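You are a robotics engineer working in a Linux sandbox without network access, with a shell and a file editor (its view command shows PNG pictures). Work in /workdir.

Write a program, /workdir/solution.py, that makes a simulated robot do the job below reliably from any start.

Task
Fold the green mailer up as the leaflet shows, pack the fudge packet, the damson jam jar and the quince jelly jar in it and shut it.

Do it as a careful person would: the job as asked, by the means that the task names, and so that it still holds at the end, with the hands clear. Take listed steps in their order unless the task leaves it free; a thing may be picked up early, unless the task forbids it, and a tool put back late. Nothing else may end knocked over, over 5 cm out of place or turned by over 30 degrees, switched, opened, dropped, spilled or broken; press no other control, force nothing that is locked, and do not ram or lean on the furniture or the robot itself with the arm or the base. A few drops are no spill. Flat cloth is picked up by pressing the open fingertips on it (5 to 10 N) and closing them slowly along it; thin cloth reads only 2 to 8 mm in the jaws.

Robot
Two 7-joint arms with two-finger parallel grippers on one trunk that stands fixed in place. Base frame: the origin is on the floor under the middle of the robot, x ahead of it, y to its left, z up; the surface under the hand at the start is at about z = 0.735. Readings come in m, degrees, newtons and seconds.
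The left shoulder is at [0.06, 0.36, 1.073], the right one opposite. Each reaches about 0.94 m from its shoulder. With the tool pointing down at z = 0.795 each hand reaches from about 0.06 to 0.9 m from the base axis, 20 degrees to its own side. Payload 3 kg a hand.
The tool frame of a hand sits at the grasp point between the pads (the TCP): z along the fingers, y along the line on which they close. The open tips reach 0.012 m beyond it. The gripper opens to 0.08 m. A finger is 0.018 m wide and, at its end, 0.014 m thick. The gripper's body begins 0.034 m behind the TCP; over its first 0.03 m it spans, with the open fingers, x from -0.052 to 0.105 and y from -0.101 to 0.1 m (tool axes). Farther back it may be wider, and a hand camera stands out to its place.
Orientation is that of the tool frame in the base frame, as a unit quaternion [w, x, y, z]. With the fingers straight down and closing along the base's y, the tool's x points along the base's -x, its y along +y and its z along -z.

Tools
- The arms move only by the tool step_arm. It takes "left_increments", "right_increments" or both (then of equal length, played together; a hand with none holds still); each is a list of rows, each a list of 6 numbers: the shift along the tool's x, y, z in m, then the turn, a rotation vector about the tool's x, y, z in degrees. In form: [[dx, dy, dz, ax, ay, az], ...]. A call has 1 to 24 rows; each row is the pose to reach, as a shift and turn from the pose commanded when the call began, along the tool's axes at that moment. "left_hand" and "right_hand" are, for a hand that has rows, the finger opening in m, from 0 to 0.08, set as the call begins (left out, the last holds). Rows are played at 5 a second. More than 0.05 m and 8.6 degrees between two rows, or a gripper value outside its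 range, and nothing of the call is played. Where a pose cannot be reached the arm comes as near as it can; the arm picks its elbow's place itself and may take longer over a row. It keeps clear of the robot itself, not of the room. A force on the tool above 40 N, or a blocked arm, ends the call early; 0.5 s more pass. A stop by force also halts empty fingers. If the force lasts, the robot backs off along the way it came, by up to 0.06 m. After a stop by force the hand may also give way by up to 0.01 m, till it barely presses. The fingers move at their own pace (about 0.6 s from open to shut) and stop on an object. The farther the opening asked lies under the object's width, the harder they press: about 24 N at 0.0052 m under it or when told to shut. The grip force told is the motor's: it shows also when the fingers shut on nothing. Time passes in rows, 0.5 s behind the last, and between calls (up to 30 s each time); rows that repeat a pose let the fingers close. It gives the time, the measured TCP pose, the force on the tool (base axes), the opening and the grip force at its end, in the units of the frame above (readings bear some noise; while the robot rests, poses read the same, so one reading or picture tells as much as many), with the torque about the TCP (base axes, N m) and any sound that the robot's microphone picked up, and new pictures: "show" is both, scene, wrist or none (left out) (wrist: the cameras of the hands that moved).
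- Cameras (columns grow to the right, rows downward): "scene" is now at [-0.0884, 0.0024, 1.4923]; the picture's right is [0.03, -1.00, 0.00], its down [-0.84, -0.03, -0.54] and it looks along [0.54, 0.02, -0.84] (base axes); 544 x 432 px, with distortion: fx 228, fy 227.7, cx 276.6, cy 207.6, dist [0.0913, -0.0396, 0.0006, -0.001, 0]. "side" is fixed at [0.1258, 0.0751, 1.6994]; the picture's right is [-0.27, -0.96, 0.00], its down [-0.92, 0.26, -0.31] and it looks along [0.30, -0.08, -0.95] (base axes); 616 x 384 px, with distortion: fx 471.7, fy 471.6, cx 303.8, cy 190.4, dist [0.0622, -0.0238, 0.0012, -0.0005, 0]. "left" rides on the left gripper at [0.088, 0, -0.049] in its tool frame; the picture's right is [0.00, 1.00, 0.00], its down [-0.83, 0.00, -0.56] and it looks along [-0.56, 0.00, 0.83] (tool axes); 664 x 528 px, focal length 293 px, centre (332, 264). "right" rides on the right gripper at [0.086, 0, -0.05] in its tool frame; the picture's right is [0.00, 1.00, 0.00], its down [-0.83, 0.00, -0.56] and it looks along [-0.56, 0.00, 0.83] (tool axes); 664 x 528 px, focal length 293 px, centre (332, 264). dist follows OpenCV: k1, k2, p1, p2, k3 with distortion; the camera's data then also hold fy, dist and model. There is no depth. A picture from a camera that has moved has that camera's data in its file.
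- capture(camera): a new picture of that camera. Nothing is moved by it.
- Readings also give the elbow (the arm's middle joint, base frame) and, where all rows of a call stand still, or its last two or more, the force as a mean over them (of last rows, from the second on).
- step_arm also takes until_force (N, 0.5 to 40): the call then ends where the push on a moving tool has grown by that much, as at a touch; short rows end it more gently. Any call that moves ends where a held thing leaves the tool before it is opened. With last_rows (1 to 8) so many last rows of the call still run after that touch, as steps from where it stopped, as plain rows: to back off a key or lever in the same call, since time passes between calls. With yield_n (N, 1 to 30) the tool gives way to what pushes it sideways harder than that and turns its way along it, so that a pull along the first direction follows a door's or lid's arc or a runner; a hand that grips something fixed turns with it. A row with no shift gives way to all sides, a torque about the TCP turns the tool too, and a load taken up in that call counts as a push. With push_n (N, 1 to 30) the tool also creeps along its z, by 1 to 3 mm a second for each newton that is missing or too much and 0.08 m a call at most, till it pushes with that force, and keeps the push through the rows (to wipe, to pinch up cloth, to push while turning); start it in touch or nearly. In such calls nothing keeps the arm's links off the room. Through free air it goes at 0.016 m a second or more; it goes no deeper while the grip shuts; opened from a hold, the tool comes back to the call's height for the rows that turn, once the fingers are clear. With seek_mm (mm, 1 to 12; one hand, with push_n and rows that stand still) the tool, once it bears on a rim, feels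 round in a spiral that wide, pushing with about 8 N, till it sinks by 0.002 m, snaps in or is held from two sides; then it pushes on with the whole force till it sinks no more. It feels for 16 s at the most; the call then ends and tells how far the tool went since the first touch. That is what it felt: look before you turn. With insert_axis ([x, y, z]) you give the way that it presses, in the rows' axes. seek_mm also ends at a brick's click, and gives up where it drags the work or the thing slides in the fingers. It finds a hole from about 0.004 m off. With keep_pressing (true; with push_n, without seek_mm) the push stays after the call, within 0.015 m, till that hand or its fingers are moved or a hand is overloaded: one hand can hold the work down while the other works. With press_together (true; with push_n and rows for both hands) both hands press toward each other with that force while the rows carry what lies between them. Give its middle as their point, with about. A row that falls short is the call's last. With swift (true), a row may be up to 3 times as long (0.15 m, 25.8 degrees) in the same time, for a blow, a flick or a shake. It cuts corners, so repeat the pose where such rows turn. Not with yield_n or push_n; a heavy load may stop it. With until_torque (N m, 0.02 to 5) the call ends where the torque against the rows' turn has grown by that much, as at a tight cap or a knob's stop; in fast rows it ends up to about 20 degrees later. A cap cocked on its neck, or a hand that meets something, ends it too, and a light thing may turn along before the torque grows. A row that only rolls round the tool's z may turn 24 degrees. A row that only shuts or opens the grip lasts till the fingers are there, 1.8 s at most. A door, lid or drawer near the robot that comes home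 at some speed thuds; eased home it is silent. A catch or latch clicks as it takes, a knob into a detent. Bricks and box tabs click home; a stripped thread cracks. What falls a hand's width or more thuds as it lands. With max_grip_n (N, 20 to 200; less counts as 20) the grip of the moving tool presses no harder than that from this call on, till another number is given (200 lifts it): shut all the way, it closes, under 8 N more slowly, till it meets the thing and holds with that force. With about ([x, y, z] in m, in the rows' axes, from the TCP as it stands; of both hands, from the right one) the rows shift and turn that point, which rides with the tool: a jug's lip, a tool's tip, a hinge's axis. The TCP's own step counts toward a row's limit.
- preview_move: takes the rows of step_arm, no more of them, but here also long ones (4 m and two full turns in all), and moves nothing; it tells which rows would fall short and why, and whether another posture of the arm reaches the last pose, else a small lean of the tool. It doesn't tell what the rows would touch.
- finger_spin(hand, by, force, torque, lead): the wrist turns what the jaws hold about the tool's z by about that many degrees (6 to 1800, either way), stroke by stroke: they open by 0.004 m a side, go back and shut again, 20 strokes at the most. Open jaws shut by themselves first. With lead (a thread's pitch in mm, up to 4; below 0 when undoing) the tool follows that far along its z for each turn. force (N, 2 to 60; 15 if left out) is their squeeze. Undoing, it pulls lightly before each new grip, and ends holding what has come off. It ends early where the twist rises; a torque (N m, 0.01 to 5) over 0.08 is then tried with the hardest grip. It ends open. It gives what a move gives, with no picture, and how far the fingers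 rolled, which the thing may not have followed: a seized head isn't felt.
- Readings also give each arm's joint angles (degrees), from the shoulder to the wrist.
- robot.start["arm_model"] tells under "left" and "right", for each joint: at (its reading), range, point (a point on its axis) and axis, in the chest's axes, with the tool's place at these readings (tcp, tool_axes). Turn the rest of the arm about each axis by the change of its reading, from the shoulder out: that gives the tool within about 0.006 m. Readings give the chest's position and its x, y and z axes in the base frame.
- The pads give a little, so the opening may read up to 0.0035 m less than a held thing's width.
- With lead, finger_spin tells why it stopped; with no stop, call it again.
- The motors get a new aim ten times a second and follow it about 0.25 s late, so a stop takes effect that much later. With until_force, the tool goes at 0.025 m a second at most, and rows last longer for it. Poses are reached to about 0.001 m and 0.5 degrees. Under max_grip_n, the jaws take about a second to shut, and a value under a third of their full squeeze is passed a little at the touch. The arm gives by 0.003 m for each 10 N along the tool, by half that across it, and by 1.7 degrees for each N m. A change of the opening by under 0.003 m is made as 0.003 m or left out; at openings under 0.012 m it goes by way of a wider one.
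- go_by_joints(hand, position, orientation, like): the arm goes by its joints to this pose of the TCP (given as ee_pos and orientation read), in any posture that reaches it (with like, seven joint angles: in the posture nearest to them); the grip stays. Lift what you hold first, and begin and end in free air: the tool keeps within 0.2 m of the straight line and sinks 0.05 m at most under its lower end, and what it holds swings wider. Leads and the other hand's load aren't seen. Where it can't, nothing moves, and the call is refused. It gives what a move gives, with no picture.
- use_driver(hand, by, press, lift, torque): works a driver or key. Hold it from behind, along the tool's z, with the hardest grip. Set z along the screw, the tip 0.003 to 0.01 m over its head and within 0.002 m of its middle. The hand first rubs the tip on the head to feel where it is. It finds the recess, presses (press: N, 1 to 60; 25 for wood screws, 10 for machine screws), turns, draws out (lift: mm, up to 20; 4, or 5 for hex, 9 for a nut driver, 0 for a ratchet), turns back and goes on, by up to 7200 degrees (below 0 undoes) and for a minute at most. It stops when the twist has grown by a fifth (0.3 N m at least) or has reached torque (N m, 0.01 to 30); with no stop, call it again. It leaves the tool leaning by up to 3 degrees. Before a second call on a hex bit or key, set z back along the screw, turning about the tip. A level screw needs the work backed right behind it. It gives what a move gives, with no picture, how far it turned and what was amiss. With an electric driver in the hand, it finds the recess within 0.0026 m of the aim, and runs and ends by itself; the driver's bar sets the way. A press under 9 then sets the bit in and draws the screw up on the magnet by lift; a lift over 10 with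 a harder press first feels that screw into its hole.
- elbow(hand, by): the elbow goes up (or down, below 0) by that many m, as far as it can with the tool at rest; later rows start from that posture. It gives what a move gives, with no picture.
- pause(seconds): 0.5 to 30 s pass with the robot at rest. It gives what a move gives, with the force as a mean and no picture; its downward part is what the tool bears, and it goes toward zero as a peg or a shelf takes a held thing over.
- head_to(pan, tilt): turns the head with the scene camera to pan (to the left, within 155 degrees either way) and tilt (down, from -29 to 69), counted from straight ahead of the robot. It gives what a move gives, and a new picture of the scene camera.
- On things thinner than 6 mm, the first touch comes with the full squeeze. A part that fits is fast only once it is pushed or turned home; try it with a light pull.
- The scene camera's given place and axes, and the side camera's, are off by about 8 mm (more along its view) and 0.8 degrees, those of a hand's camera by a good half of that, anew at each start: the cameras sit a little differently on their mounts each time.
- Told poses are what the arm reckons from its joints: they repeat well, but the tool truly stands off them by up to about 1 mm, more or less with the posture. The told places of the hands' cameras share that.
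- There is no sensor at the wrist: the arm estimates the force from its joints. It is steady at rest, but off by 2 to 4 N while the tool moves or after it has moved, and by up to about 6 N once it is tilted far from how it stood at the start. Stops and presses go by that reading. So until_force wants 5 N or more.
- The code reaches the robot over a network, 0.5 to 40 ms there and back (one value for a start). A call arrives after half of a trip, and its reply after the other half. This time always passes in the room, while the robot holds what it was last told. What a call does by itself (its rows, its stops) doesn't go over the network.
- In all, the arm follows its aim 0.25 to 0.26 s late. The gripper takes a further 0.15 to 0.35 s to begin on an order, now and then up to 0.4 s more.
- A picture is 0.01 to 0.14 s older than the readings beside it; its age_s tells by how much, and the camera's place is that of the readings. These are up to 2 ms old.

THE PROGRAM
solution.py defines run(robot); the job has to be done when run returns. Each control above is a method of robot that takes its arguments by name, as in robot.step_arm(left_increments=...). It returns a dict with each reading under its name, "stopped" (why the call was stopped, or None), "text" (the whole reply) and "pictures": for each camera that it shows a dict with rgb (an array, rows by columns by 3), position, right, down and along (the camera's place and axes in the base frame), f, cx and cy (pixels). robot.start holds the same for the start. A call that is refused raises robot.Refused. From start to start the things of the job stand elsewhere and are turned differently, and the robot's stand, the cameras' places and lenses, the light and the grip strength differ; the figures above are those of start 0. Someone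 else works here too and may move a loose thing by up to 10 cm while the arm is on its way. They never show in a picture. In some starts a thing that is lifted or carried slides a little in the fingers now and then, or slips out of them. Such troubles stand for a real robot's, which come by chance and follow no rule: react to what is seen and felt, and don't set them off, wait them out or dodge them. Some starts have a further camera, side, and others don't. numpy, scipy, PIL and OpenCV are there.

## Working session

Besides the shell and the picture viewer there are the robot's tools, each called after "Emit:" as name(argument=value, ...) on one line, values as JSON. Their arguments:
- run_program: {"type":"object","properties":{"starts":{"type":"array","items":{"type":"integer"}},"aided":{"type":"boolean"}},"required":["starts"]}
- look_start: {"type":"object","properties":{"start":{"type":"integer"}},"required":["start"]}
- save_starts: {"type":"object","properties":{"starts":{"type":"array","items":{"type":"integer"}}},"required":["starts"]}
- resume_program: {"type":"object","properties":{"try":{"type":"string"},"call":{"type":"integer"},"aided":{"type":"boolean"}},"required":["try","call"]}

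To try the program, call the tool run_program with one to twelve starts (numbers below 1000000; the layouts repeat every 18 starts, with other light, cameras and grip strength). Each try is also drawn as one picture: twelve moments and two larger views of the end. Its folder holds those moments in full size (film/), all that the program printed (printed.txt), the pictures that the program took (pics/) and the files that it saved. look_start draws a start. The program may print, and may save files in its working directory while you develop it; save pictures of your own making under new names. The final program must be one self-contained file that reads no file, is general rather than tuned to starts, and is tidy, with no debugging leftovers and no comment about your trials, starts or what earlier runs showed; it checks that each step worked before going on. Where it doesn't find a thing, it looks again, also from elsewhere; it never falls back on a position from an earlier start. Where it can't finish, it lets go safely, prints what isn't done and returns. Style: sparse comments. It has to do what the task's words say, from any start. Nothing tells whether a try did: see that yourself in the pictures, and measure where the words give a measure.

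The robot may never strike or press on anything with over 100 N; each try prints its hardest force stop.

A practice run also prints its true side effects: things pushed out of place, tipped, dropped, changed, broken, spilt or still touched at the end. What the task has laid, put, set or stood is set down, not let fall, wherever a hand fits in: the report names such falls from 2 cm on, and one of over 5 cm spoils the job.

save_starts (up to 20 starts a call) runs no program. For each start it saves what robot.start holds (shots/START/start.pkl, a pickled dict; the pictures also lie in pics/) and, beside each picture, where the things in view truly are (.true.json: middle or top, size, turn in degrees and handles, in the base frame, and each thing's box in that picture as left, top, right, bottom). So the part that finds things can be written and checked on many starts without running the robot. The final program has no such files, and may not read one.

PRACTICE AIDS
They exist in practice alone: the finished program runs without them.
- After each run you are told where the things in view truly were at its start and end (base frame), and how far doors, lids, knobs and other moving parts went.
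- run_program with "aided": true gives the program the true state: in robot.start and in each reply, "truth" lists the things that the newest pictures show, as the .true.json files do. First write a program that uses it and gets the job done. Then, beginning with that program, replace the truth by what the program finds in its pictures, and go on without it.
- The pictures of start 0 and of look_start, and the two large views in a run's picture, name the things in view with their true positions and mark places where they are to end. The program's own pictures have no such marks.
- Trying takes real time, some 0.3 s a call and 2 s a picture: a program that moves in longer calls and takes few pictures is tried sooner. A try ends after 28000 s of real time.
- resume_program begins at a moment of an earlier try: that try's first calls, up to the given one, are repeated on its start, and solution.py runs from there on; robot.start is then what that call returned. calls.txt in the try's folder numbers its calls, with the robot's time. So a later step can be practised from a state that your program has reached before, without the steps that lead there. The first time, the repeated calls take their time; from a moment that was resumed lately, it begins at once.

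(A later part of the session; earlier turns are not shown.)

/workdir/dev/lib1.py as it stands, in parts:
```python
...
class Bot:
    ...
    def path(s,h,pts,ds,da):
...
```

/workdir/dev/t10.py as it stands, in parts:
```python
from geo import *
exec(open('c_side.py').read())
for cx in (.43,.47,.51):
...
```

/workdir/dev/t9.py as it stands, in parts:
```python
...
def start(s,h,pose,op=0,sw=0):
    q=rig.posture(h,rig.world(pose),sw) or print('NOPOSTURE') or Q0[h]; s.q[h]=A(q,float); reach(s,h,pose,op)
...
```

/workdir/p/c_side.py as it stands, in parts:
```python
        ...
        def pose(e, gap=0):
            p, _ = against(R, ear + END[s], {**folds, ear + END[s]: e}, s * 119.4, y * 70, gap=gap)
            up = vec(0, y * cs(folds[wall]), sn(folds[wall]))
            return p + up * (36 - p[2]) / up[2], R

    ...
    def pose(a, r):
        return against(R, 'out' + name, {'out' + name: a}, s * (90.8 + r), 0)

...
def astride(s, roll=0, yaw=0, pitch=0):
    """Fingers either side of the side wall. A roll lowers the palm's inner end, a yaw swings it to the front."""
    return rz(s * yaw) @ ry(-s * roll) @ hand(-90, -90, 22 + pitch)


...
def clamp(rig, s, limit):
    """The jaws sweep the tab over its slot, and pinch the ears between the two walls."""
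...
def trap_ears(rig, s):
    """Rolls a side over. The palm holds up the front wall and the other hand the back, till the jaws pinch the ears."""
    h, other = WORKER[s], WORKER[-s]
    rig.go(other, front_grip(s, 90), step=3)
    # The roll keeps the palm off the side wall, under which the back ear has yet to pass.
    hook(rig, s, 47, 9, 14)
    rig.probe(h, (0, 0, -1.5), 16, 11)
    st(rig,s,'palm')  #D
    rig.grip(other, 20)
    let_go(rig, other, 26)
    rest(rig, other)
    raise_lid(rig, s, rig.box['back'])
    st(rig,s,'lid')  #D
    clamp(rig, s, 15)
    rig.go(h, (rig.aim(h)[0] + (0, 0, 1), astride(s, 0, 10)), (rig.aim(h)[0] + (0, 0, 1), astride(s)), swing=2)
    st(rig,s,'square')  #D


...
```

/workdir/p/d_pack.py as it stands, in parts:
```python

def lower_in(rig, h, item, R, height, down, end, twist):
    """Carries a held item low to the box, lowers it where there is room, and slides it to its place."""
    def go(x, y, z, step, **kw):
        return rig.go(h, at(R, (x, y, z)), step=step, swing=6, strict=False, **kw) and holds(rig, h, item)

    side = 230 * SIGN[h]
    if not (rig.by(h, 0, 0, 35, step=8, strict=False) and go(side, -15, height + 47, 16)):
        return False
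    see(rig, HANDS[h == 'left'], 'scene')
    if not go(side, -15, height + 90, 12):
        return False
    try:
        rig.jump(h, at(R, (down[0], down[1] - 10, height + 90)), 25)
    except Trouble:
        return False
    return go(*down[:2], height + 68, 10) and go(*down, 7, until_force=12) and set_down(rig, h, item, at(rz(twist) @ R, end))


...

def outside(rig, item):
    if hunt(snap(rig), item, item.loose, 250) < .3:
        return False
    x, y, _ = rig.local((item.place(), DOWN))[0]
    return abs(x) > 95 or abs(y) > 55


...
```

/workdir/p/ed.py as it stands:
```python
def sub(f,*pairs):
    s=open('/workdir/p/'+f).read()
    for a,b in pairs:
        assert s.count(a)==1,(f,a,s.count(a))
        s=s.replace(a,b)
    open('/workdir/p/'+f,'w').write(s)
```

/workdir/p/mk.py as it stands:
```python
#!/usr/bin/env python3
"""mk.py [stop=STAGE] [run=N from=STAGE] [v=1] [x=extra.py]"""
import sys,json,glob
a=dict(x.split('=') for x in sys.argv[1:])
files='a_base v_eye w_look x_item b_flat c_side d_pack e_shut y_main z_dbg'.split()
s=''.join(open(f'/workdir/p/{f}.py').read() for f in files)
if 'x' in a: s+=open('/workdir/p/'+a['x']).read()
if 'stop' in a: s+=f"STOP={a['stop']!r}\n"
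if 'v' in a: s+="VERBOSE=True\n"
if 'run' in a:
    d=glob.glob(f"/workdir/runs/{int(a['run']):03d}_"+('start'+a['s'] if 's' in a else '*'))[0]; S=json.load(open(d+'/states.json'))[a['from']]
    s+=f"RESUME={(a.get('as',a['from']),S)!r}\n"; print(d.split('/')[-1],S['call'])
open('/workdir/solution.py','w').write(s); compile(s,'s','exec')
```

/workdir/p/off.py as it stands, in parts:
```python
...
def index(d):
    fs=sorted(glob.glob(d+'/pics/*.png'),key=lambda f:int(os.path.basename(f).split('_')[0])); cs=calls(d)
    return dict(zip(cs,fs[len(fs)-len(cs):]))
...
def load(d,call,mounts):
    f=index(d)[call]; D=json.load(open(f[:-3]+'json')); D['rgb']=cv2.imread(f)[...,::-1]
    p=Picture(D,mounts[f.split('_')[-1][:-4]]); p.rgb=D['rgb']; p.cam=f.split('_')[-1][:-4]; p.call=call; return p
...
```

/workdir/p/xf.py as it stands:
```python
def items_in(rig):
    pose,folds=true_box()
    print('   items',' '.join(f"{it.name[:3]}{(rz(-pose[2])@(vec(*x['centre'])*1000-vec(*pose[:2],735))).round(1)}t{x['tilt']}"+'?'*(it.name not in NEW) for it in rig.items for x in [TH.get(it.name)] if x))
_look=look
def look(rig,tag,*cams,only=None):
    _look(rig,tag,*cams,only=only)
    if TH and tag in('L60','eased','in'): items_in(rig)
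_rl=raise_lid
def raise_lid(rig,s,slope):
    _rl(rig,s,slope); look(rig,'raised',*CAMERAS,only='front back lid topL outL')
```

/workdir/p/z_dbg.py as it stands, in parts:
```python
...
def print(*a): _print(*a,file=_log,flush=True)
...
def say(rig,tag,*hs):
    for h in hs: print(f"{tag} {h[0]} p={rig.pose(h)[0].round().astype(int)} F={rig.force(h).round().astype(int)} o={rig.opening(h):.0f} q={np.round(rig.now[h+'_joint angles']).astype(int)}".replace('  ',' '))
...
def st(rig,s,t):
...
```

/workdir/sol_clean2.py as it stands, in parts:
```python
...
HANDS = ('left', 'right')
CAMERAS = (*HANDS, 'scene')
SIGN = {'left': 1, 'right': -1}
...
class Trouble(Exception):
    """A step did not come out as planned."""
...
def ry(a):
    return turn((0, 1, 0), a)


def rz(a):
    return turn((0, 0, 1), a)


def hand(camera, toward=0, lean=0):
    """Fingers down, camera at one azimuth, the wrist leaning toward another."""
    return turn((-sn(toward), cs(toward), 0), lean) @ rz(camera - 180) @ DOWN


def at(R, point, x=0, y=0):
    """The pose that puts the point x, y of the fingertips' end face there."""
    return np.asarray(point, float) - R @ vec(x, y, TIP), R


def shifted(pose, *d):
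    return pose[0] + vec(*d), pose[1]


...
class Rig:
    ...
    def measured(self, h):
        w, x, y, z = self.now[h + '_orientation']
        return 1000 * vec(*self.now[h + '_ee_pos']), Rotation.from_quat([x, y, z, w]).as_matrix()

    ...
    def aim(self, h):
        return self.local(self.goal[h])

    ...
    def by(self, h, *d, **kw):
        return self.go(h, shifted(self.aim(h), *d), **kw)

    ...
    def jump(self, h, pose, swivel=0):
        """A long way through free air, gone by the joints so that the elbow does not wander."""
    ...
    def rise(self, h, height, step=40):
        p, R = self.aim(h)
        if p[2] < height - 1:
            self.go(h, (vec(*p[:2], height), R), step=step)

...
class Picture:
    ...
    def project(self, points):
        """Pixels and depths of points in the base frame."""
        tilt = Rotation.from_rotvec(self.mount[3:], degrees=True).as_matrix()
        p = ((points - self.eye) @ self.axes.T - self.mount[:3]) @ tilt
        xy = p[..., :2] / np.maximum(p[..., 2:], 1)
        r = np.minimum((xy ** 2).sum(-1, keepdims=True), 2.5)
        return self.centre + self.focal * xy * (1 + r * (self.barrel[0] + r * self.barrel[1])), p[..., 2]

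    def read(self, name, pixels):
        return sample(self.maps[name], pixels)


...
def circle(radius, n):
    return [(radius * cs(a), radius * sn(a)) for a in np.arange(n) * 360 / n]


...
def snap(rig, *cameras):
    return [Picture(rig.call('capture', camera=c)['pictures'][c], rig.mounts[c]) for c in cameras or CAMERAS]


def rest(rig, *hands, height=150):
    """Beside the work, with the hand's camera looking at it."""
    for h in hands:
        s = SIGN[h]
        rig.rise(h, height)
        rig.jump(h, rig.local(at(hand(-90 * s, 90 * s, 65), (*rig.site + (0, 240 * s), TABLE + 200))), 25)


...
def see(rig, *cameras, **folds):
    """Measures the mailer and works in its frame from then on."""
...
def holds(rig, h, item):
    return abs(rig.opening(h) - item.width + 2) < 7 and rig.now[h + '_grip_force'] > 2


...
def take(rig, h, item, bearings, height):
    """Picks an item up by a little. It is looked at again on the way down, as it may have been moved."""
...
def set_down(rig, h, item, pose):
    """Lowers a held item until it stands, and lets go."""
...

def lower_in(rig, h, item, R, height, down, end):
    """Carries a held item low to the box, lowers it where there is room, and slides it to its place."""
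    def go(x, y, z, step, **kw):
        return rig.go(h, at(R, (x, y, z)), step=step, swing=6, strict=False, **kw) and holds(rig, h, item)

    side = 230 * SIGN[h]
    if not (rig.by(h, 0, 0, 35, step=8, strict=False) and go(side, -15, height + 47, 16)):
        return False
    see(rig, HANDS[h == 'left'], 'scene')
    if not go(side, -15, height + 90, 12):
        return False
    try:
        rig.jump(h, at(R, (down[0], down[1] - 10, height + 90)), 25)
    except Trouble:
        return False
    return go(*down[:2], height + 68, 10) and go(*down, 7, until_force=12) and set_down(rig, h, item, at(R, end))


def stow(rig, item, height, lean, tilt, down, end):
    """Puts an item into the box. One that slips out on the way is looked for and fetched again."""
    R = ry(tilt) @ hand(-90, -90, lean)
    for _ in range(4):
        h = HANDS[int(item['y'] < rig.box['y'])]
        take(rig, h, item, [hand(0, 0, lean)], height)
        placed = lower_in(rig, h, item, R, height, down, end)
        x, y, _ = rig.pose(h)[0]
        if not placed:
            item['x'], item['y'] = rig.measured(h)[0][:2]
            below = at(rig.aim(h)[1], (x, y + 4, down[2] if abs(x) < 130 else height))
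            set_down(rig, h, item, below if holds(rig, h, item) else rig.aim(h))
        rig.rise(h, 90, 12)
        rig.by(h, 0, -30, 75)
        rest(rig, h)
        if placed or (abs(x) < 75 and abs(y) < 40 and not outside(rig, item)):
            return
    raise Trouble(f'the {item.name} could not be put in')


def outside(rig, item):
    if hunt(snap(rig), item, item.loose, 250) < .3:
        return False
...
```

```bash
cd /workdir/p; cat > /tmp/e2.py <<'EOF'
import sys; sys.path.insert(0,'/workdir/p')
from ed import sub
sub('c_side.py',
("""    st(rig,s,'lid')  #D
    clamp(rig, s, 15)
""","""    rig.go(h, (rig.aim(h)[0] - (0, 0, 4), astride(s, 6, 14)), swing=1.5)
    st(rig,s,'lid')  #D
    clamp(rig, s, 14)
"""))
s=open('/workdir/p/d_pack.py').read()
a=s.index('def lower_in'); b=s.index('def outside')
s=s[:a]+'''def lower_in(rig, h, item, R, height, down, end):
    """Carries a held item low to the box, lowers it where there is room, and slides it to its place."""
    def go(x, y, z, step, **kw):
        return rig.go(h, at(R, (x, y, z)), step=step, swing=6, strict=False, **kw) and holds(rig, h, item)

    side = 230 * SIGN[h]
    if not (rig.by(h, 0, 0, 35, step=8, strict=False) and go(side, -15, height + 47, 16)):
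        return False
    see(rig, HANDS[h == 'left'], 'scene')
    if not go(side, -15, height + 90, 12):
        return False
    try:
        rig.jump(h, at(R, (down[0], down[1] - 10, height + 90)), 25)
    except Trouble:
        return False
    return go(*down[:2], height + 68, 10) and go(*down, 7, until_force=12) and set_down(rig, h, item, end)


def leave_box(rig, h):
    rig.rise(h, 90, 12)
    rig.by(h, 0, -30, 75)
    rest(rig, h)
    look(rig,'in',*CAMERAS,only='back')  #D


def inside(rig, jar):
    """Where the lid of a jar is seen in the box, if it is."""
    places = np.stack(np.meshgrid(np.arange(-62, 63, 2), np.arange(-28, 29, 2)), -1).reshape(-1, 2)
    lids = np.insert(places[:, None] + np.vstack([circle(r, 16) for r in (9, 17, 21)]), 2, 43, axis=-1)
    score = np.mean([p.read(jar.colour, p.project(lids @ rig.axes.T + rig.origin)[0]) for p in snap(rig, *HANDS)], (0, 2))
    if score.max() < .25:
        return None
    return np.average(places, 0, np.maximum(0, score - .9 * score.max()))


def settle(rig, h, jar, R, end):
    """A jar that stands in the way of the next one or of the flap is gripped again and slid to its place."""
    for _ in range(2):
        place = inside(rig, jar)
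        print('inside', place, end[0][:2])  #D
        if place is None or (abs(place[0] - end[0][0]) < 12 and place[1] > end[0][1] - 7):
            return
        grip = at(R, (np.clip(place[0], -33, 36), np.clip(place[1] + 4, -20, 21), 33.5))
        rig.jump(h, shifted(grip, 0, -30, 120), 25)
        rig.go(h, shifted(grip, 0, 0, 45), jaws=jar.width + 13, step=20)
        if rig.go(h, grip, step=7, until_force=9, strict=False):
            rig.grip(h, 0, 6)
            say(rig,'regrip',h)  #D
            set_down(rig, h, jar, end if holds(rig, h, jar) else grip)
        leave_box(rig, h)


def stow(rig, item, height, lean, tilt, down, end, twist=0):
    """Puts an item into the box. One that slips out on the way is looked for and fetched again."""
    R, jar = ry(tilt) @ hand(-90, -90, lean), item.period == 1
    end = at(rz(twist) @ R, end)
    for _ in range(4):
        h = HANDS[int(item['y'] < rig.box['y'])]
        take(rig, h, item, [hand(0, 0, lean)], height)
        placed = lower_in(rig, h, item, R, height, down, end)
        x, y, _ = rig.pose(h)[0]
        say(rig,f'down {placed}',h)  #D
        if not placed:
            item['x'], item['y'] = rig.measured(h)[0][:2]
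            below = at(rig.aim(h)[1], (x, y + 4, down[2] if abs(x) < 130 else height))
            set_down(rig, h, item, below if holds(rig, h, item) else rig.aim(h))
        leave_box(rig, h)
        if not placed:
            see(rig)
        if placed or (jar and inside(rig, item) is not None) or (abs(x) < 75 and abs(y) < 40 and not outside(rig, item)):
            return settle(rig, h, item, R, end) if jar else None
    raise Trouble(f'the {item.name} could not be put in')


'''+s[b:]
open('/workdir/p/d_pack.py','w').write(s)
EOF
python3 /tmp/e2.py; cat xf.py > xg.py; cat >> xg.py <<'EOF'
_lower=lower_in; DONE_=set()
def lower_in(rig,h,item,R,height,down,end):
    k=int(abs(rig.robot.start['left_ee_pos'][0])*1e4+abs(rig.robot.start['right_ee_pos'][1])*1e4+np.asarray(rig.robot.start['pictures']['scene']['rgb']).sum())
    rng=np.random.default_rng(k+len(DONE_))
    if item.name in DONE_: return _lower(rig,h,item,R,height,down,end)
    DONE_.add(item.name)
    if rng.random()<(.7 if item.period>1 else .15): return _lower(rig,h,item,R,height,down,end)
    z=rng.choice([8,25,45,68,90])
    rig.by(h,0,0,35,step=8); rig.go(h,at(R,(230*SIGN[h],-15,height+47)),step=16,swing=6); see(rig, HANDS[h == 'left'], 'scene')
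    rig.go(h,at(R,(230*SIGN[h],-15,height+90)),step=12); rig.jump(h, at(R, (down[0], down[1] - 10, height + 90)), 25)
    if z<90: rig.go(h,at(R,(*down[:2],height+68)),at(R,(*down[:2],height+z)),step=8)
    print('FORCED drop',item.name,z); rig.grip(h,item.width+6); rig.grip(h,25)
    return False
EOF
cd ..; p/fin.py; p/mk.py x=xg.py; python3 -c "
import pickle,glob
f=sorted(glob.glob('/workdir/shots/*/start.pkl'))[0]; s=pickle.load(open(f,'rb')); print(list(s['pictures']))"
```

```text
undefined set()
unused {None, '_', 'run'}
long [] lines 1429 prints 3
['scene', 'right', 'left', 'side']
```

Emit:
run_program(starts=[60,59,74,75,80,81], aided=true)

```text
start 60: the program ran to its end; ended at 740 s after 406 calls; force stops 0; side effects: treat box leaflet is still touched; picture: runs/171_start60/film.png
truly, at the start (base frame, m): green mailer middle [0.438, 0.028, 0.736], turned -96.0 degrees; fudge packet middle [0.539, -0.376, 0.744], turned 52.0 degrees; green mailer inside top [0.442, 0.027, 0.738], turned -96.0 degrees; damson jam jar middle [0.504, 0.373, 0.755], turned 26.0 degrees; quince jelly jar middle [0.562, 0.22, 0.755], turned -138.0 degrees; green mailer right lid wing middle [0.587, -0.09, 0.736], turned to 0.0 degrees (shut 90.0, open 0.0); green mailer right back ear middle [0.506, -0.088, 0.736], turned to 0.0 degrees (shut 90.0, open 0.0); green mailer right wall top middle [0.423, -0.129, 0.736], turned to -0.0 degrees (shut 90.0, open 0.0); green mailer left inner wall middle [0.457, 0.218, 0.736], turned to -0.0 degrees (shut 90.0, open 0.0); green mailer right outer wall middle [0.426, -0.094, 0.736], turned to -0.0 degrees (shut 90.0, open 0.0); green mailer right inner wall middle [0.42, -0.163, 0.736], turned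 to -0.0 degrees (shut 90.0, open 0.0); green mailer lid middle [0.597, 0.012, 0.736], turned to -0.0 degrees (shut 90.0, open 0.0); green mailer left wall top middle [0.453, 0.184, 0.736], turned to -0.0 degrees (shut 90.0, open 0.0); green mailer back wall middle [0.519, 0.02, 0.736], turned to -0.0 degrees (shut 90.0, open 0.0); green mailer tuck flap middle [0.672, 0.005, 0.736], turned to -0.0 degrees (shut 90.0, open 0.0); green mailer left outer wall middle [0.45, 0.15, 0.736], turned to -0.0 degrees (shut 90.0, open 0.0)
truly, at the end (base frame, m): green mailer middle [0.47, 0.005, 0.736], turned 89.0 degrees; fudge packet middle [0.47, -0.028, 0.747], turned -1.0 degrees; green mailer inside top [0.466, 0.005, 0.738], turned 89.0 degrees; damson jam jar middle [0.461, 0.48, 0.755], turned 26.0 degrees; quince jelly jar middle [0.581, 0.481, 0.755], turned -141.0 degrees; leaflet middle [0.912, -0.073, 0.868], turned -85.0 degrees; green mailer left lid wing middle [0.418, -0.097, 0.847], turned to 0.2 degrees (shut 90.0, open 0.0); green mailer left wall top middle [0.469, -0.083, 0.799], turned to 91.2 degrees (shut 90.0, open 0.0); green mailer left outer wall middle [0.469, -0.086, 0.768], turned to 89.6 degrees (shut 90.0, open 0.0); green mailer left inner wall middle [0.469, -0.079, 0.769], turned to 88.2 degrees (shut 90.0, open 0.0); green mailer left front ear middle [0.496, -0.083, 0.767], turned to 89.4 degrees (shut 90.0, open 0.0); green mailer left back ear middle [0.441, -0.082, 0.767], turned to 89.4 degrees (shut 90.0, open 0.0); green mailer tuck flap middle [0.418, 0.006, 0.922], turned to 0.1 degrees (shut 90.0, open 0.0); green mailer front wall middle [0.519, 0.004, 0.768], turned to 89.4 degrees (shut 90.0, open 0.0); green mailer lid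 middle [0.419, 0.006, 0.847], turned to -0.6 degrees (shut 90.0, open 0.0); green mailer right front ear middle [0.499, 0.092, 0.767], turned to 89.5 degrees (shut 90.0, open 0.0)
truly, parts that move: green mailer right lid wing turns from 90 (shut) to 0 (open) degrees: 0 at the start, 0 to 4.2 on the way, 1.4 at the end; green mailer right back ear turns from 90 (shut) to 0 (open) degrees: 0 at the start, 0 to 134.5 on the way, 89.4 at the end; green mailer right wall top turns from 90 (shut) to 0 (open) degrees: -0 at the start, -0 to 99 on the way, 90.4 at the end; green mailer left inner wall turns from 90 (shut) to 0 (open) degrees: -0 at the start, -0 to 118.3 on the way, 88.2 at the end; green mailer right outer wall turns from 90 (shut) to 0 (open) degrees: -0 at the start, -0.1 to 112.8 on the way, 89.6 at the end; green mailer right inner wall turns from 90 (shut) to 0 (open) degrees: -0 at the start, -0 to 111 on the way, 88.9 at the end; green mailer lid turns from 90 (shut) to 0 (open) degrees: -0 at the start, -0.8 to 6.3 on the way, -0.6 at the end; green mailer left wall top turns from 90 (shut) to 0 (open) degrees: -0 at the start, -0 to 91.5 on the way, 91.2 at the end
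FAILED 406 Trouble('the fudge packet is out of reach') ['pack:1284', 'stow:1257', 'take:714', 'grasp:701']

start 59: the program ran to its end; ended at 979 s after 567 calls; force stops 0; side effects: none; picture: runs/171_start59/film.png
truly, at the start (base frame, m): green mailer middle [0.445, 0.077, 0.736], turned 137.0 degrees; fudge packet middle [0.32, -0.264, 0.744], turned 107.0 degrees; green mailer inside top [0.443, 0.074, 0.738], turned 137.0 degrees; damson jam jar middle [0.309, 0.464, 0.755], turned 128.0 degrees; quince jelly jar middle [0.446, 0.378, 0.755], turned -121.0 degrees; leaflet middle [0.779, 0.13, 0.868], turned -84.0 degrees; green mailer left front ear middle [0.579, 0.06, 0.736], turned to -0.0 degrees (shut 90.0, open 0.0); green mailer left wall top middle [0.56, -0.031, 0.736], turned to -0.0 degrees (shut 90.0, open 0.0); green mailer left inner wall middle [0.585, -0.054, 0.736], turned to -0.0 degrees (shut 90.0, open 0.0); green mailer left outer wall middle [0.535, -0.007, 0.736], turned to -0.0 degrees (shut 90.0, open 0.0); green mailer left back ear middle [0.471, -0.055, 0.736], turned to 0.0 degrees (shut 90.0, open 0.0); green mailer front wall middle [0.5, 0.136, 0.736], turned to 0.0 degrees (shut 90.0, open 0.0); green mailer back wall middle [0.39, 0.018, 0.736], turned to -0.0 degrees (shut 90.0, open 0.0); green mailer left lid wing middle [0.411, -0.109, 0.736], turned to 0.0 degrees (shut 90.0, open 0.0); green mailer right front ear middle [0.42, 0.209, 0.736], turned to -0.0 degrees (shut 90.0, open 0.0); green mailer lid middle [0.336, -0.039, 0.736], turned to -0.0 degrees (shut 90.0, open 0.0)
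truly, at the end (base frame, m): green mailer middle [0.465, 0.014, 0.736], turned 86.0 degrees; fudge packet middle [0.46, -0.028, 0.747], turned -177.0 degrees; green mailer inside top [0.461, 0.014, 0.738], turned 86.0 degrees; damson jam jar middle [0.481, 0.046, 0.758], turned 87.0 degrees; quince jelly jar middle [0.447, 0.014, 0.758], turned -173.0 degrees; green mailer right wall top middle [0.471, 0.101, 0.799], turned to 91.7 degrees (shut 90.0, open 0.0); green mailer left wall top middle [0.459, -0.074, 0.8], turned to 88.9 degrees (shut 90.0, open 0.0); green mailer right outer wall middle [0.472, 0.105, 0.768], turned to 89.6 degrees (shut 90.0, open 0.0); green mailer right back ear middle [0.444, 0.103, 0.766], turned to 89.4 degrees (shut 90.0, open 0.0); green mailer right lid wing middle [0.469, 0.092, 0.774], turned to 93.4 degrees (shut 90.0, open 0.0); green mailer right inner wall middle [0.471, 0.098, 0.769], turned to 87.7 degrees (shut 90.0, open 0.0); green mailer left outer wall middle [0.459, -0.077, 0.768], turned to 89.6 degrees (shut 90.0, open 0.0); green mailer right front ear middle [0.499, 0.099, 0.767], turned to 89.4 degrees (shut 90.0, open 0.0); green mailer left front ear middle [0.487, -0.075, 0.767], turned to 89.4 degrees (shut 90.0, open 0.0); green mailer left inner wall middle [0.459, -0.07, 0.769], turned to 90.4 degrees (shut 90.0, open 0.0); green mailer left lid wing middle [0.458, -0.064, 0.774], turned to 92.6 degrees (shut 90.0, open 0.0)
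truly, parts that move: green mailer left front ear turns from 90 (shut) to 0 (open) degrees: -0 at the start, -0 to 156.5 on the way, 89.4 at the end; green mailer left wall top turns from 90 (shut) to 0 (open) degrees: -0 at the start, -0.2 to 90.1 on the way, 88.9 at the end; green mailer left inner wall turns from 90 (shut) to 0 (open) degrees: -0 at the start, -0 to 119.3 on the way, 90.4 at the end; green mailer left outer wall turns from 90 (shut) to 0 (open) degrees: -0 at the start, -0.1 to 113 on the way, 89.6 at the end; green mailer left back ear turns from 90 (shut) to 0 (open) degrees: 0 at the start, 0 to 134.8 on the way, 89.4 at the end; green mailer front wall turns from 90 (shut) to 0 (open) degrees: 0 at the start, -13.2 to 104.8 on the way, 89.2 at the end; green mailer back wall turns from 90 (shut) to 0 (open) degrees: -0 at the start, -0 to 114.4 on the way, 91.2 at the end; green mailer left lid wing turns from 90 (shut) to 0 (open) degrees: 0 at the start, -0.1 to 156.3 on the way, 92.6 at the end
DONE

start 74: the program ran to its end; ended at 959 s after 550 calls; force stops 1, the hardest at 45 N; side effects: none; picture: runs/171_start74/film.png
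truly, at the start (base frame, m): green mailer middle [0.464, -0.002, 0.736], turned -85.0 degrees; fudge packet middle [0.623, -0.192, 0.744], turned -12.0 degrees; green mailer inside top [0.468, -0.002, 0.738], turned -85.0 degrees; damson jam jar middle [0.587, 0.189, 0.755], turned -38.0 degrees; quince jelly jar middle [0.36, 0.197, 0.755], turned 64.0 degrees; green mailer right back ear middle [0.553, -0.104, 0.736], turned to 0.0 degrees (shut 90.0, open 0.0); green mailer right outer wall middle [0.475, -0.124, 0.736], turned to -0.0 degrees (shut 90.0, open 0.0); green mailer right wall top middle [0.478, -0.159, 0.736], turned to -0.0 degrees (shut 90.0, open 0.0); green mailer right inner wall middle [0.481, -0.193, 0.736], turned to -0.0 degrees (shut 90.0, open 0.0); green mailer right lid wing middle [0.632, -0.091, 0.736], turned to 0.0 degrees (shut 90.0, open 0.0); green mailer right front ear middle [0.395, -0.118, 0.736], turned to -0.0 degrees (shut 90.0, open 0.0); green mailer back wall middle [0.545, 0.005, 0.736], turned to -0.0 degrees (shut 90.0, open 0.0); green mailer lid middle [0.623, 0.012, 0.736], turned to -0.0 degrees (shut 90.0, open 0.0); green mailer front wall middle [0.384, -0.009, 0.736], turned to 0.0 degrees (shut 90.0, open 0.0); green mailer left inner wall middle [0.448, 0.188, 0.736], turned to -0.0 degrees (shut 90.0, open 0.0); green mailer left wall top middle [0.451, 0.154, 0.736], turned to -0.0 degrees (shut 90.0, open 0.0)
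truly, at the end (base frame, m): green mailer middle [0.465, 0.01, 0.736], turned 87.0 degrees; fudge packet middle [0.459, -0.031, 0.747], turned 3.0 degrees; green mailer inside top [0.461, 0.01, 0.738], turned 87.0 degrees; damson jam jar middle [0.448, 0.011, 0.758], turned -42.0 degrees; quince jelly jar middle [0.49, 0.041, 0.758], turned 9.0 degrees; green mailer left wall top middle [0.459, -0.078, 0.8], turned to 88.4 degrees (shut 90.0, open 0.0); green mailer right wall top middle [0.47, 0.097, 0.8], turned to 90.0 degrees (shut 90.0, open 0.0); green mailer right outer wall middle [0.47, 0.101, 0.768], turned to 89.6 degrees (shut 90.0, open 0.0); green mailer left outer wall middle [0.459, -0.081, 0.768], turned to 89.6 degrees (shut 90.0, open 0.0); green mailer left front ear middle [0.487, -0.079, 0.767], turned to 89.4 degrees (shut 90.0, open 0.0); green mailer left lid wing middle [0.458, -0.069, 0.774], turned to 91.2 degrees (shut 90.0, open 0.0); green mailer right back ear middle [0.443, 0.099, 0.766], turned to 89.4 degrees (shut 90.0, open 0.0); green mailer left inner wall middle [0.46, -0.074, 0.769], turned to 91.0 degrees (shut 90.0, open 0.0); green mailer right inner wall middle [0.47, 0.094, 0.769], turned to 89.3 degrees (shut 90.0, open 0.0); green mailer right lid wing middle [0.467, 0.088, 0.774], turned to 94.2 degrees (shut 90.0, open 0.0); green mailer right front ear middle [0.498, 0.096, 0.767], turned to 89.9 degrees (shut 90.0, open 0.0)
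truly, parts that move: green mailer right back ear turns from 90 (shut) to 0 (open) degrees: 0 at the start, 0 to 133.7 on the way, 89.4 at the end; green mailer right outer wall turns from 90 (shut) to 0 (open) degrees: -0 at the start, -0 to 111.9 on the way, 89.6 at the end; green mailer right wall top turns from 90 (shut) to 0 (open) degrees: -0 at the start, -0 to 99.3 on the way, 90 at the end; green mailer right inner wall turns from 90 (shut) to 0 (open) degrees: -0 at the start, -0 to 111.9 on the way, 89.3 at the end; green mailer right lid wing turns from 90 (shut) to 0 (open) degrees: 0 at the start, 0 to 172 on the way, 94.2 at the end; green mailer right front ear turns from 90 (shut) to 0 (open) degrees: -0 at the start, -0 to 156 on the way, 89.9 at the end; green mailer back wall turns from 90 (shut) to 0 (open) degrees: -0 at the start, -0 to 115.5 on the way, 91.2 at the end; green mailer lid turns from 90 (shut) to 0 (open) degrees: -0 at the start, -1.8 to 91.5 on the way, 91.5 at the end
DONE

start 75: the program ran to its end; ended at 994 s after 571 calls; force stops 0; side effects: none; picture: runs/171_start75/film.png
truly, at the start (base frame, m): green mailer middle [0.577, 0.192, 0.736], turned -150.0 degrees; fudge packet middle [0.508, -0.2, 0.744], turned -143.0 degrees; green mailer inside top [0.579, 0.188, 0.738], turned -150.0 degrees; damson jam jar middle [0.594, 0.442, 0.755], turned 93.0 degrees; quince jelly jar middle [0.45, 0.423, 0.755], turned 147.0 degrees; green mailer right lid wing middle [0.569, 0.003, 0.736], turned to 0.0 degrees (shut 90.0, open 0.0); green mailer right back ear middle [0.523, 0.069, 0.736], turned to 0.0 degrees (shut 90.0, open 0.0); green mailer lid middle [0.657, 0.054, 0.736], turned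 to -0.0 degrees (shut 90.0, open 0.0); green mailer back wall middle [0.618, 0.122, 0.736], turned to -0.0 degrees (shut 90.0, open 0.0); green mailer right outer wall middle [0.471, 0.13, 0.736], turned to -0.0 degrees (shut 90.0, open 0.0); green mailer front wall middle [0.536, 0.261, 0.736], turned to 0.0 degrees (shut 90.0, open 0.0); green mailer right wall top middle [0.441, 0.112, 0.736], turned to -0.0 degrees (shut 90.0, open 0.0); green mailer right inner wall middle [0.412, 0.095, 0.736], turned to -0.0 degrees (shut 90.0, open 0.0); green mailer tuck flap middle [0.695, -0.011, 0.736], turned to -0.0 degrees (shut 90.0, open 0.0); green mailer right front ear middle [0.443, 0.205, 0.736], turned to -0.0 degrees (shut 90.0, open 0.0); green mailer left front ear middle [0.631, 0.315, 0.736], turned to -0.0 degrees (shut 90.0, open 0.0)
truly, at the end (base frame, m): green mailer middle [0.467, 0.006, 0.736], turned 80.0 degrees; green mailer inside top [0.463, 0.006, 0.738], turned 80.0 degrees; damson jam jar middle [0.451, 0.009, 0.758], turned 40.0 degrees; green mailer left wall top middle [0.452, -0.081, 0.8], turned to 89.1 degrees (shut 90.0, open 0.0); green mailer right wall top middle [0.482, 0.092, 0.799], turned to 90.6 degrees (shut 90.0, open 0.0); green mailer left front ear middle [0.479, -0.085, 0.767], turned to 89.4 degrees (shut 90.0, open 0.0); green mailer left outer wall middle [0.451, -0.084, 0.768], turned to 89.6 degrees (shut 90.0, open 0.0); green mailer left inner wall middle [0.452, -0.077, 0.769], turned to 90.3 degrees (shut 90.0, open 0.0); green mailer left lid wing middle [0.451, -0.071, 0.774], turned to 92.1 degrees (shut 90.0, open 0.0); green mailer right outer wall middle [0.482, 0.095, 0.768], turned to 89.6 degrees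 (shut 90.0, open 0.0); green mailer right back ear middle [0.455, 0.097, 0.766], turned to 89.4 degrees (shut 90.0, open 0.0); green mailer right inner wall middle [0.481, 0.088, 0.769], turned to 88.8 degrees (shut 90.0, open 0.0); green mailer right lid wing middle [0.478, 0.082, 0.774], turned to 95.2 degrees (shut 90.0, open 0.0); green mailer left back ear middle [0.425, -0.076, 0.766], turned to 89.4 degrees (shut 90.0, open 0.0); green mailer right front ear middle [0.509, 0.087, 0.767], turned to 89.5 degrees (shut 90.0, open 0.0); green mailer lid middle [0.466, 0.006, 0.797], turned to 91.5 degrees (shut 90.0, open 0.0)
truly, parts that move: green mailer right lid wing turns from 90 (shut) to 0 (open) degrees: 0 at the start, 0 to 172 on the way, 95.2 at the end; green mailer right back ear turns from 90 (shut) to 0 (open) degrees: 0 at the start, 0 to 133 on the way, 89.4 at the end; green mailer lid turns from 90 (shut) to 0 (open) degrees: -0 at the start, -1.6 to 91.5 on the way, 91.5 at the end; green mailer back wall turns from 90 (shut) to 0 (open) degrees: -0 at the start, -0 to 114.9 on the way, 91.2 at the end; green mailer right outer wall turns from 90 (shut) to 0 (open) degrees: -0 at the start, -0 to 112.1 on the way, 89.6 at the end; green mailer front wall turns from 90 (shut) to 0 (open) degrees: 0 at the start, -13.2 to 105.2 on the way, 89.2 at the end; green mailer right wall top turns from 90 (shut) to 0 (open) degrees: -0 at the start, -0.1 to 99.2 on the way, 90.6 at the end; green mailer right inner wall turns from 90 (shut) to 0 (open) degrees: -0 at the start, -0 to 112.1 on the way, 88.8 at the end
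DONE

start 80: the program ran to its end; ended at 986 s after 570 calls; force stops 0; side effects: none; picture: runs/171_start80/film.png
truly, at the start (base frame, m): green mailer middle [0.502, 0.127, 0.736], turned 132.0 degrees; fudge packet middle [0.625, -0.184, 0.744], turned -25.0 degrees; green mailer inside top [0.499, 0.124, 0.738], turned 132.0 degrees; damson jam jar middle [0.442, 0.38, 0.755], turned 124.0 degrees; quince jelly jar middle [0.629, 0.329, 0.755], turned 92.0 degrees; green mailer left back ear middle [0.515, -0.007, 0.736], turned to 0.0 degrees (shut 90.0, open 0.0); green mailer left lid wing middle [0.451, -0.055, 0.736], turned to 0.0 degrees (shut 90.0, open 0.0); green mailer left inner wall middle [0.629, -0.016, 0.736], turned to -0.0 degrees (shut 90.0, open 0.0); green mailer left wall top middle [0.606, 0.009, 0.736], turned to -0.0 degrees (shut 90.0, open 0.0); green mailer left outer wall middle [0.583, 0.035, 0.736], turned to -0.0 degrees (shut 90.0, open 0.0); green mailer back wall middle [0.442, 0.074, 0.736], turned to -0.0 degrees (shut 90.0, open 0.0); green mailer lid middle [0.383, 0.021, 0.736], turned to -0.0 degrees (shut 90.0, open 0.0); green mailer right front ear middle [0.489, 0.261, 0.736], turned to -0.0 degrees (shut 90.0, open 0.0); green mailer right inner wall middle [0.375, 0.27, 0.736], turned to -0.0 degrees (shut 90.0, open 0.0); green mailer left front ear middle [0.633, 0.098, 0.736], turned to -0.0 degrees (shut 90.0, open 0.0); green mailer right wall top middle [0.397, 0.245, 0.736], turned to -0.0 degrees (shut 90.0, open 0.0)
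truly, at the end (base frame, m): green mailer middle [0.464, 0.008, 0.736], turned 87.0 degrees; green mailer inside top [0.46, 0.008, 0.738], turned 87.0 degrees; damson jam jar middle [0.48, 0.04, 0.758], turned 85.0 degrees; quince jelly jar middle [0.447, 0.006, 0.758], turned 86.0 degrees; green mailer left wall top middle [0.459, -0.079, 0.799], turned to 91.5 degrees (shut 90.0, open 0.0); green mailer right wall top middle [0.468, 0.096, 0.799], turned to 90.5 degrees (shut 90.0, open 0.0); green mailer left outer wall middle [0.459, -0.083, 0.768], turned to 89.6 degrees (shut 90.0, open 0.0); green mailer right outer wall middle [0.469, 0.099, 0.768], turned to 89.6 degrees (shut 90.0, open 0.0); green mailer left front ear middle [0.487, -0.081, 0.767], turned to 89.4 degrees (shut 90.0, open 0.0); green mailer left lid wing middle [0.457, -0.071, 0.774], turned to 90.3 degrees (shut 90.0, open 0.0); green mailer left inner wall middle [0.459, -0.076, 0.769], turned to 87.8 degrees (shut 90.0, open 0.0); green mailer right inner wall middle [0.468, 0.092, 0.769], turned to 88.8 degrees (shut 90.0, open 0.0); green mailer right back ear middle [0.442, 0.097, 0.766], turned to 89.4 degrees (shut 90.0, open 0.0); green mailer right lid wing middle [0.466, 0.085, 0.774], turned to 95.4 degrees (shut 90.0, open 0.0); green mailer right front ear middle [0.496, 0.094, 0.767], turned to 89.5 degrees (shut 90.0, open 0.0); green mailer left back ear middle [0.432, -0.078, 0.766], turned to 89.4 degrees (shut 90.0, open 0.0)
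truly, parts that move: green mailer left back ear turns from 90 (shut) to 0 (open) degrees: 0 at the start, 0 to 133.2 on the way, 89.4 at the end; green mailer left lid wing turns from 90 (shut) to 0 (open) degrees: 0 at the start, -0.6 to 153.6 on the way, 90.3 at the end; green mailer left inner wall turns from 90 (shut) to 0 (open) degrees: -0 at the start, -0 to 118.9 on the way, 87.8 at the end; green mailer left wall top turns from 90 (shut) to 0 (open) degrees: -0 at the start, -0.2 to 92.6 on the way, 91.5 at the end; green mailer left outer wall turns from 90 (shut) to 0 (open) degrees: -0 at the start, -0.2 to 111.9 on the way, 89.6 at the end; green mailer back wall turns from 90 (shut) to 0 (open) degrees: -0 at the start, -0 to 115.2 on the way, 91.2 at the end; green mailer lid turns from 90 (shut) to 0 (open) degrees: -0 at the start, -1.7 to 91.5 on the way, 91.5 at the end; green mailer right front ear turns from 90 (shut) to 0 (open) degrees: -0 at the start, -0 to 156.3 on the way, 89.5 at the end
DONE

start 81: the program ran to its end; ended at 965 s after 563 calls; force stops 0; side effects: none; picture: runs/171_start81/film.png
truly, at the start (base frame, m): green mailer middle [0.445, 0.136, 0.736], turned 106.0 degrees; fudge packet middle [0.4, -0.346, 0.744], turned -40.0 degrees; green mailer inside top [0.442, 0.135, 0.738], turned 106.0 degrees; damson jam jar middle [0.469, 0.361, 0.755], turned -94.0 degrees; quince jelly jar middle [0.351, 0.422, 0.755], turned -51.0 degrees; green mailer left front ear middle [0.552, 0.053, 0.736], turned to -0.0 degrees (shut 90.0, open 0.0); green mailer left wall top middle [0.489, -0.015, 0.736], turned to -0.0 degrees (shut 90.0, open 0.0); green mailer left inner wall middle [0.499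, -0.048, 0.736], turned to -0.0 degrees (shut 90.0, open 0.0); green mailer left outer wall middle [0.48, 0.018, 0.736], turned to -0.0 degrees (shut 90.0, open 0.0); leaflet middle [0.78, 0.038, 0.868], turned -102.0 degrees; green mailer left back ear middle [0.4, 0.009, 0.736], turned to 0.0 degrees (shut 90.0, open 0.0); green mailer front wall middle [0.522, 0.158, 0.736], turned to 0.0 degrees (shut 90.0, open 0.0); green mailer right inner wall middle [0.392, 0.319, 0.736], turned to -0.0 degrees (shut 90.0, open 0.0); green mailer back wall middle [0.368, 0.113, 0.736], turned to -0.0 degrees (shut 90.0, open 0.0); green mailer right wall top middle [0.401, 0.287, 0.736], turned to -0.0 degrees (shut 90.0, open 0.0); green mailer left lid wing middle [0.321, -0.007, 0.736], turned to 0.0 degrees (shut 90.0, open 0.0)
truly, at the end (base frame, m): green mailer middle [0.466, 0.017, 0.736], turned 87.0 degrees; fudge packet middle [0.462, -0.025, 0.747], turned 2.0 degrees; green mailer inside top [0.462, 0.017, 0.738], turned 87.0 degrees; damson jam jar middle [0.447, 0.018, 0.758], turned -99.0 degrees; quince jelly jar middle [0.484, 0.049, 0.758], turned -115.0 degrees; green mailer right wall top middle [0.472, 0.105, 0.8], turned to 90.3 degrees (shut 90.0, open 0.0); green mailer left wall top middle [0.461, -0.07, 0.8], turned to 90.2 degrees (shut 90.0, open 0.0); green mailer right outer wall middle [0.472, 0.108, 0.768], turned to 89.6 degrees (shut 90.0, open 0.0); green mailer right back ear middle [0.445, 0.106, 0.766], turned to 89.4 degrees (shut 90.0, open 0.0); green mailer right lid wing middle [0.469, 0.095, 0.774], turned to 93.3 degrees (shut 90.0, open 0.0); green mailer right inner wall middle [0.471, 0.101, 0.769], turned to 89.0 degrees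 (shut 90.0, open 0.0); green mailer right front ear middle [0.5, 0.103, 0.767], turned to 89.9 degrees (shut 90.0, open 0.0); green mailer left outer wall middle [0.461, -0.074, 0.768], turned to 89.6 degrees (shut 90.0, open 0.0); green mailer left front ear middle [0.489, -0.072, 0.767], turned to 89.4 degrees (shut 90.0, open 0.0); green mailer left inner wall middle [0.461, -0.067, 0.769], turned to 89.2 degrees (shut 90.0, open 0.0); green mailer left lid wing middle [0.46, -0.061, 0.774], turned to 93.1 degrees (shut 90.0, open 0.0)
truly, parts that move: green mailer left front ear turns from 90 (shut) to 0 (open) degrees: -0 at the start, -0 to 154.2 on the way, 89.4 at the end; green mailer left wall top turns from 90 (shut) to 0 (open) degrees: -0 at the start, -0 to 90.4 on the way, 90.2 at the end; green mailer left inner wall turns from 90 (shut) to 0 (open) degrees: -0 at the start, -0 to 118 on the way, 89.2 at the end; green mailer left outer wall turns from 90 (shut) to 0 (open) degrees: -0 at the start, -0.1 to 111.7 on the way, 89.6 at the end; green mailer left back ear turns from 90 (shut) to 0 (open) degrees: 0 at the start, 0 to 132.3 on the way, 89.4 at the end; green mailer front wall turns from 90 (shut) to 0 (open) degrees: 0 at the start, -13.3 to 104.6 on the way, 89.2 at the end; green mailer right inner wall turns from 90 (shut) to 0 (open) degrees: -0 at the start, -0 to 111.3 on the way, 89 at the end; green mailer back wall turns from 90 (shut) to 0 (open) degrees: -0 at the start, -0 to 114.7 on the way, 91.2 at the end
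DONE
```

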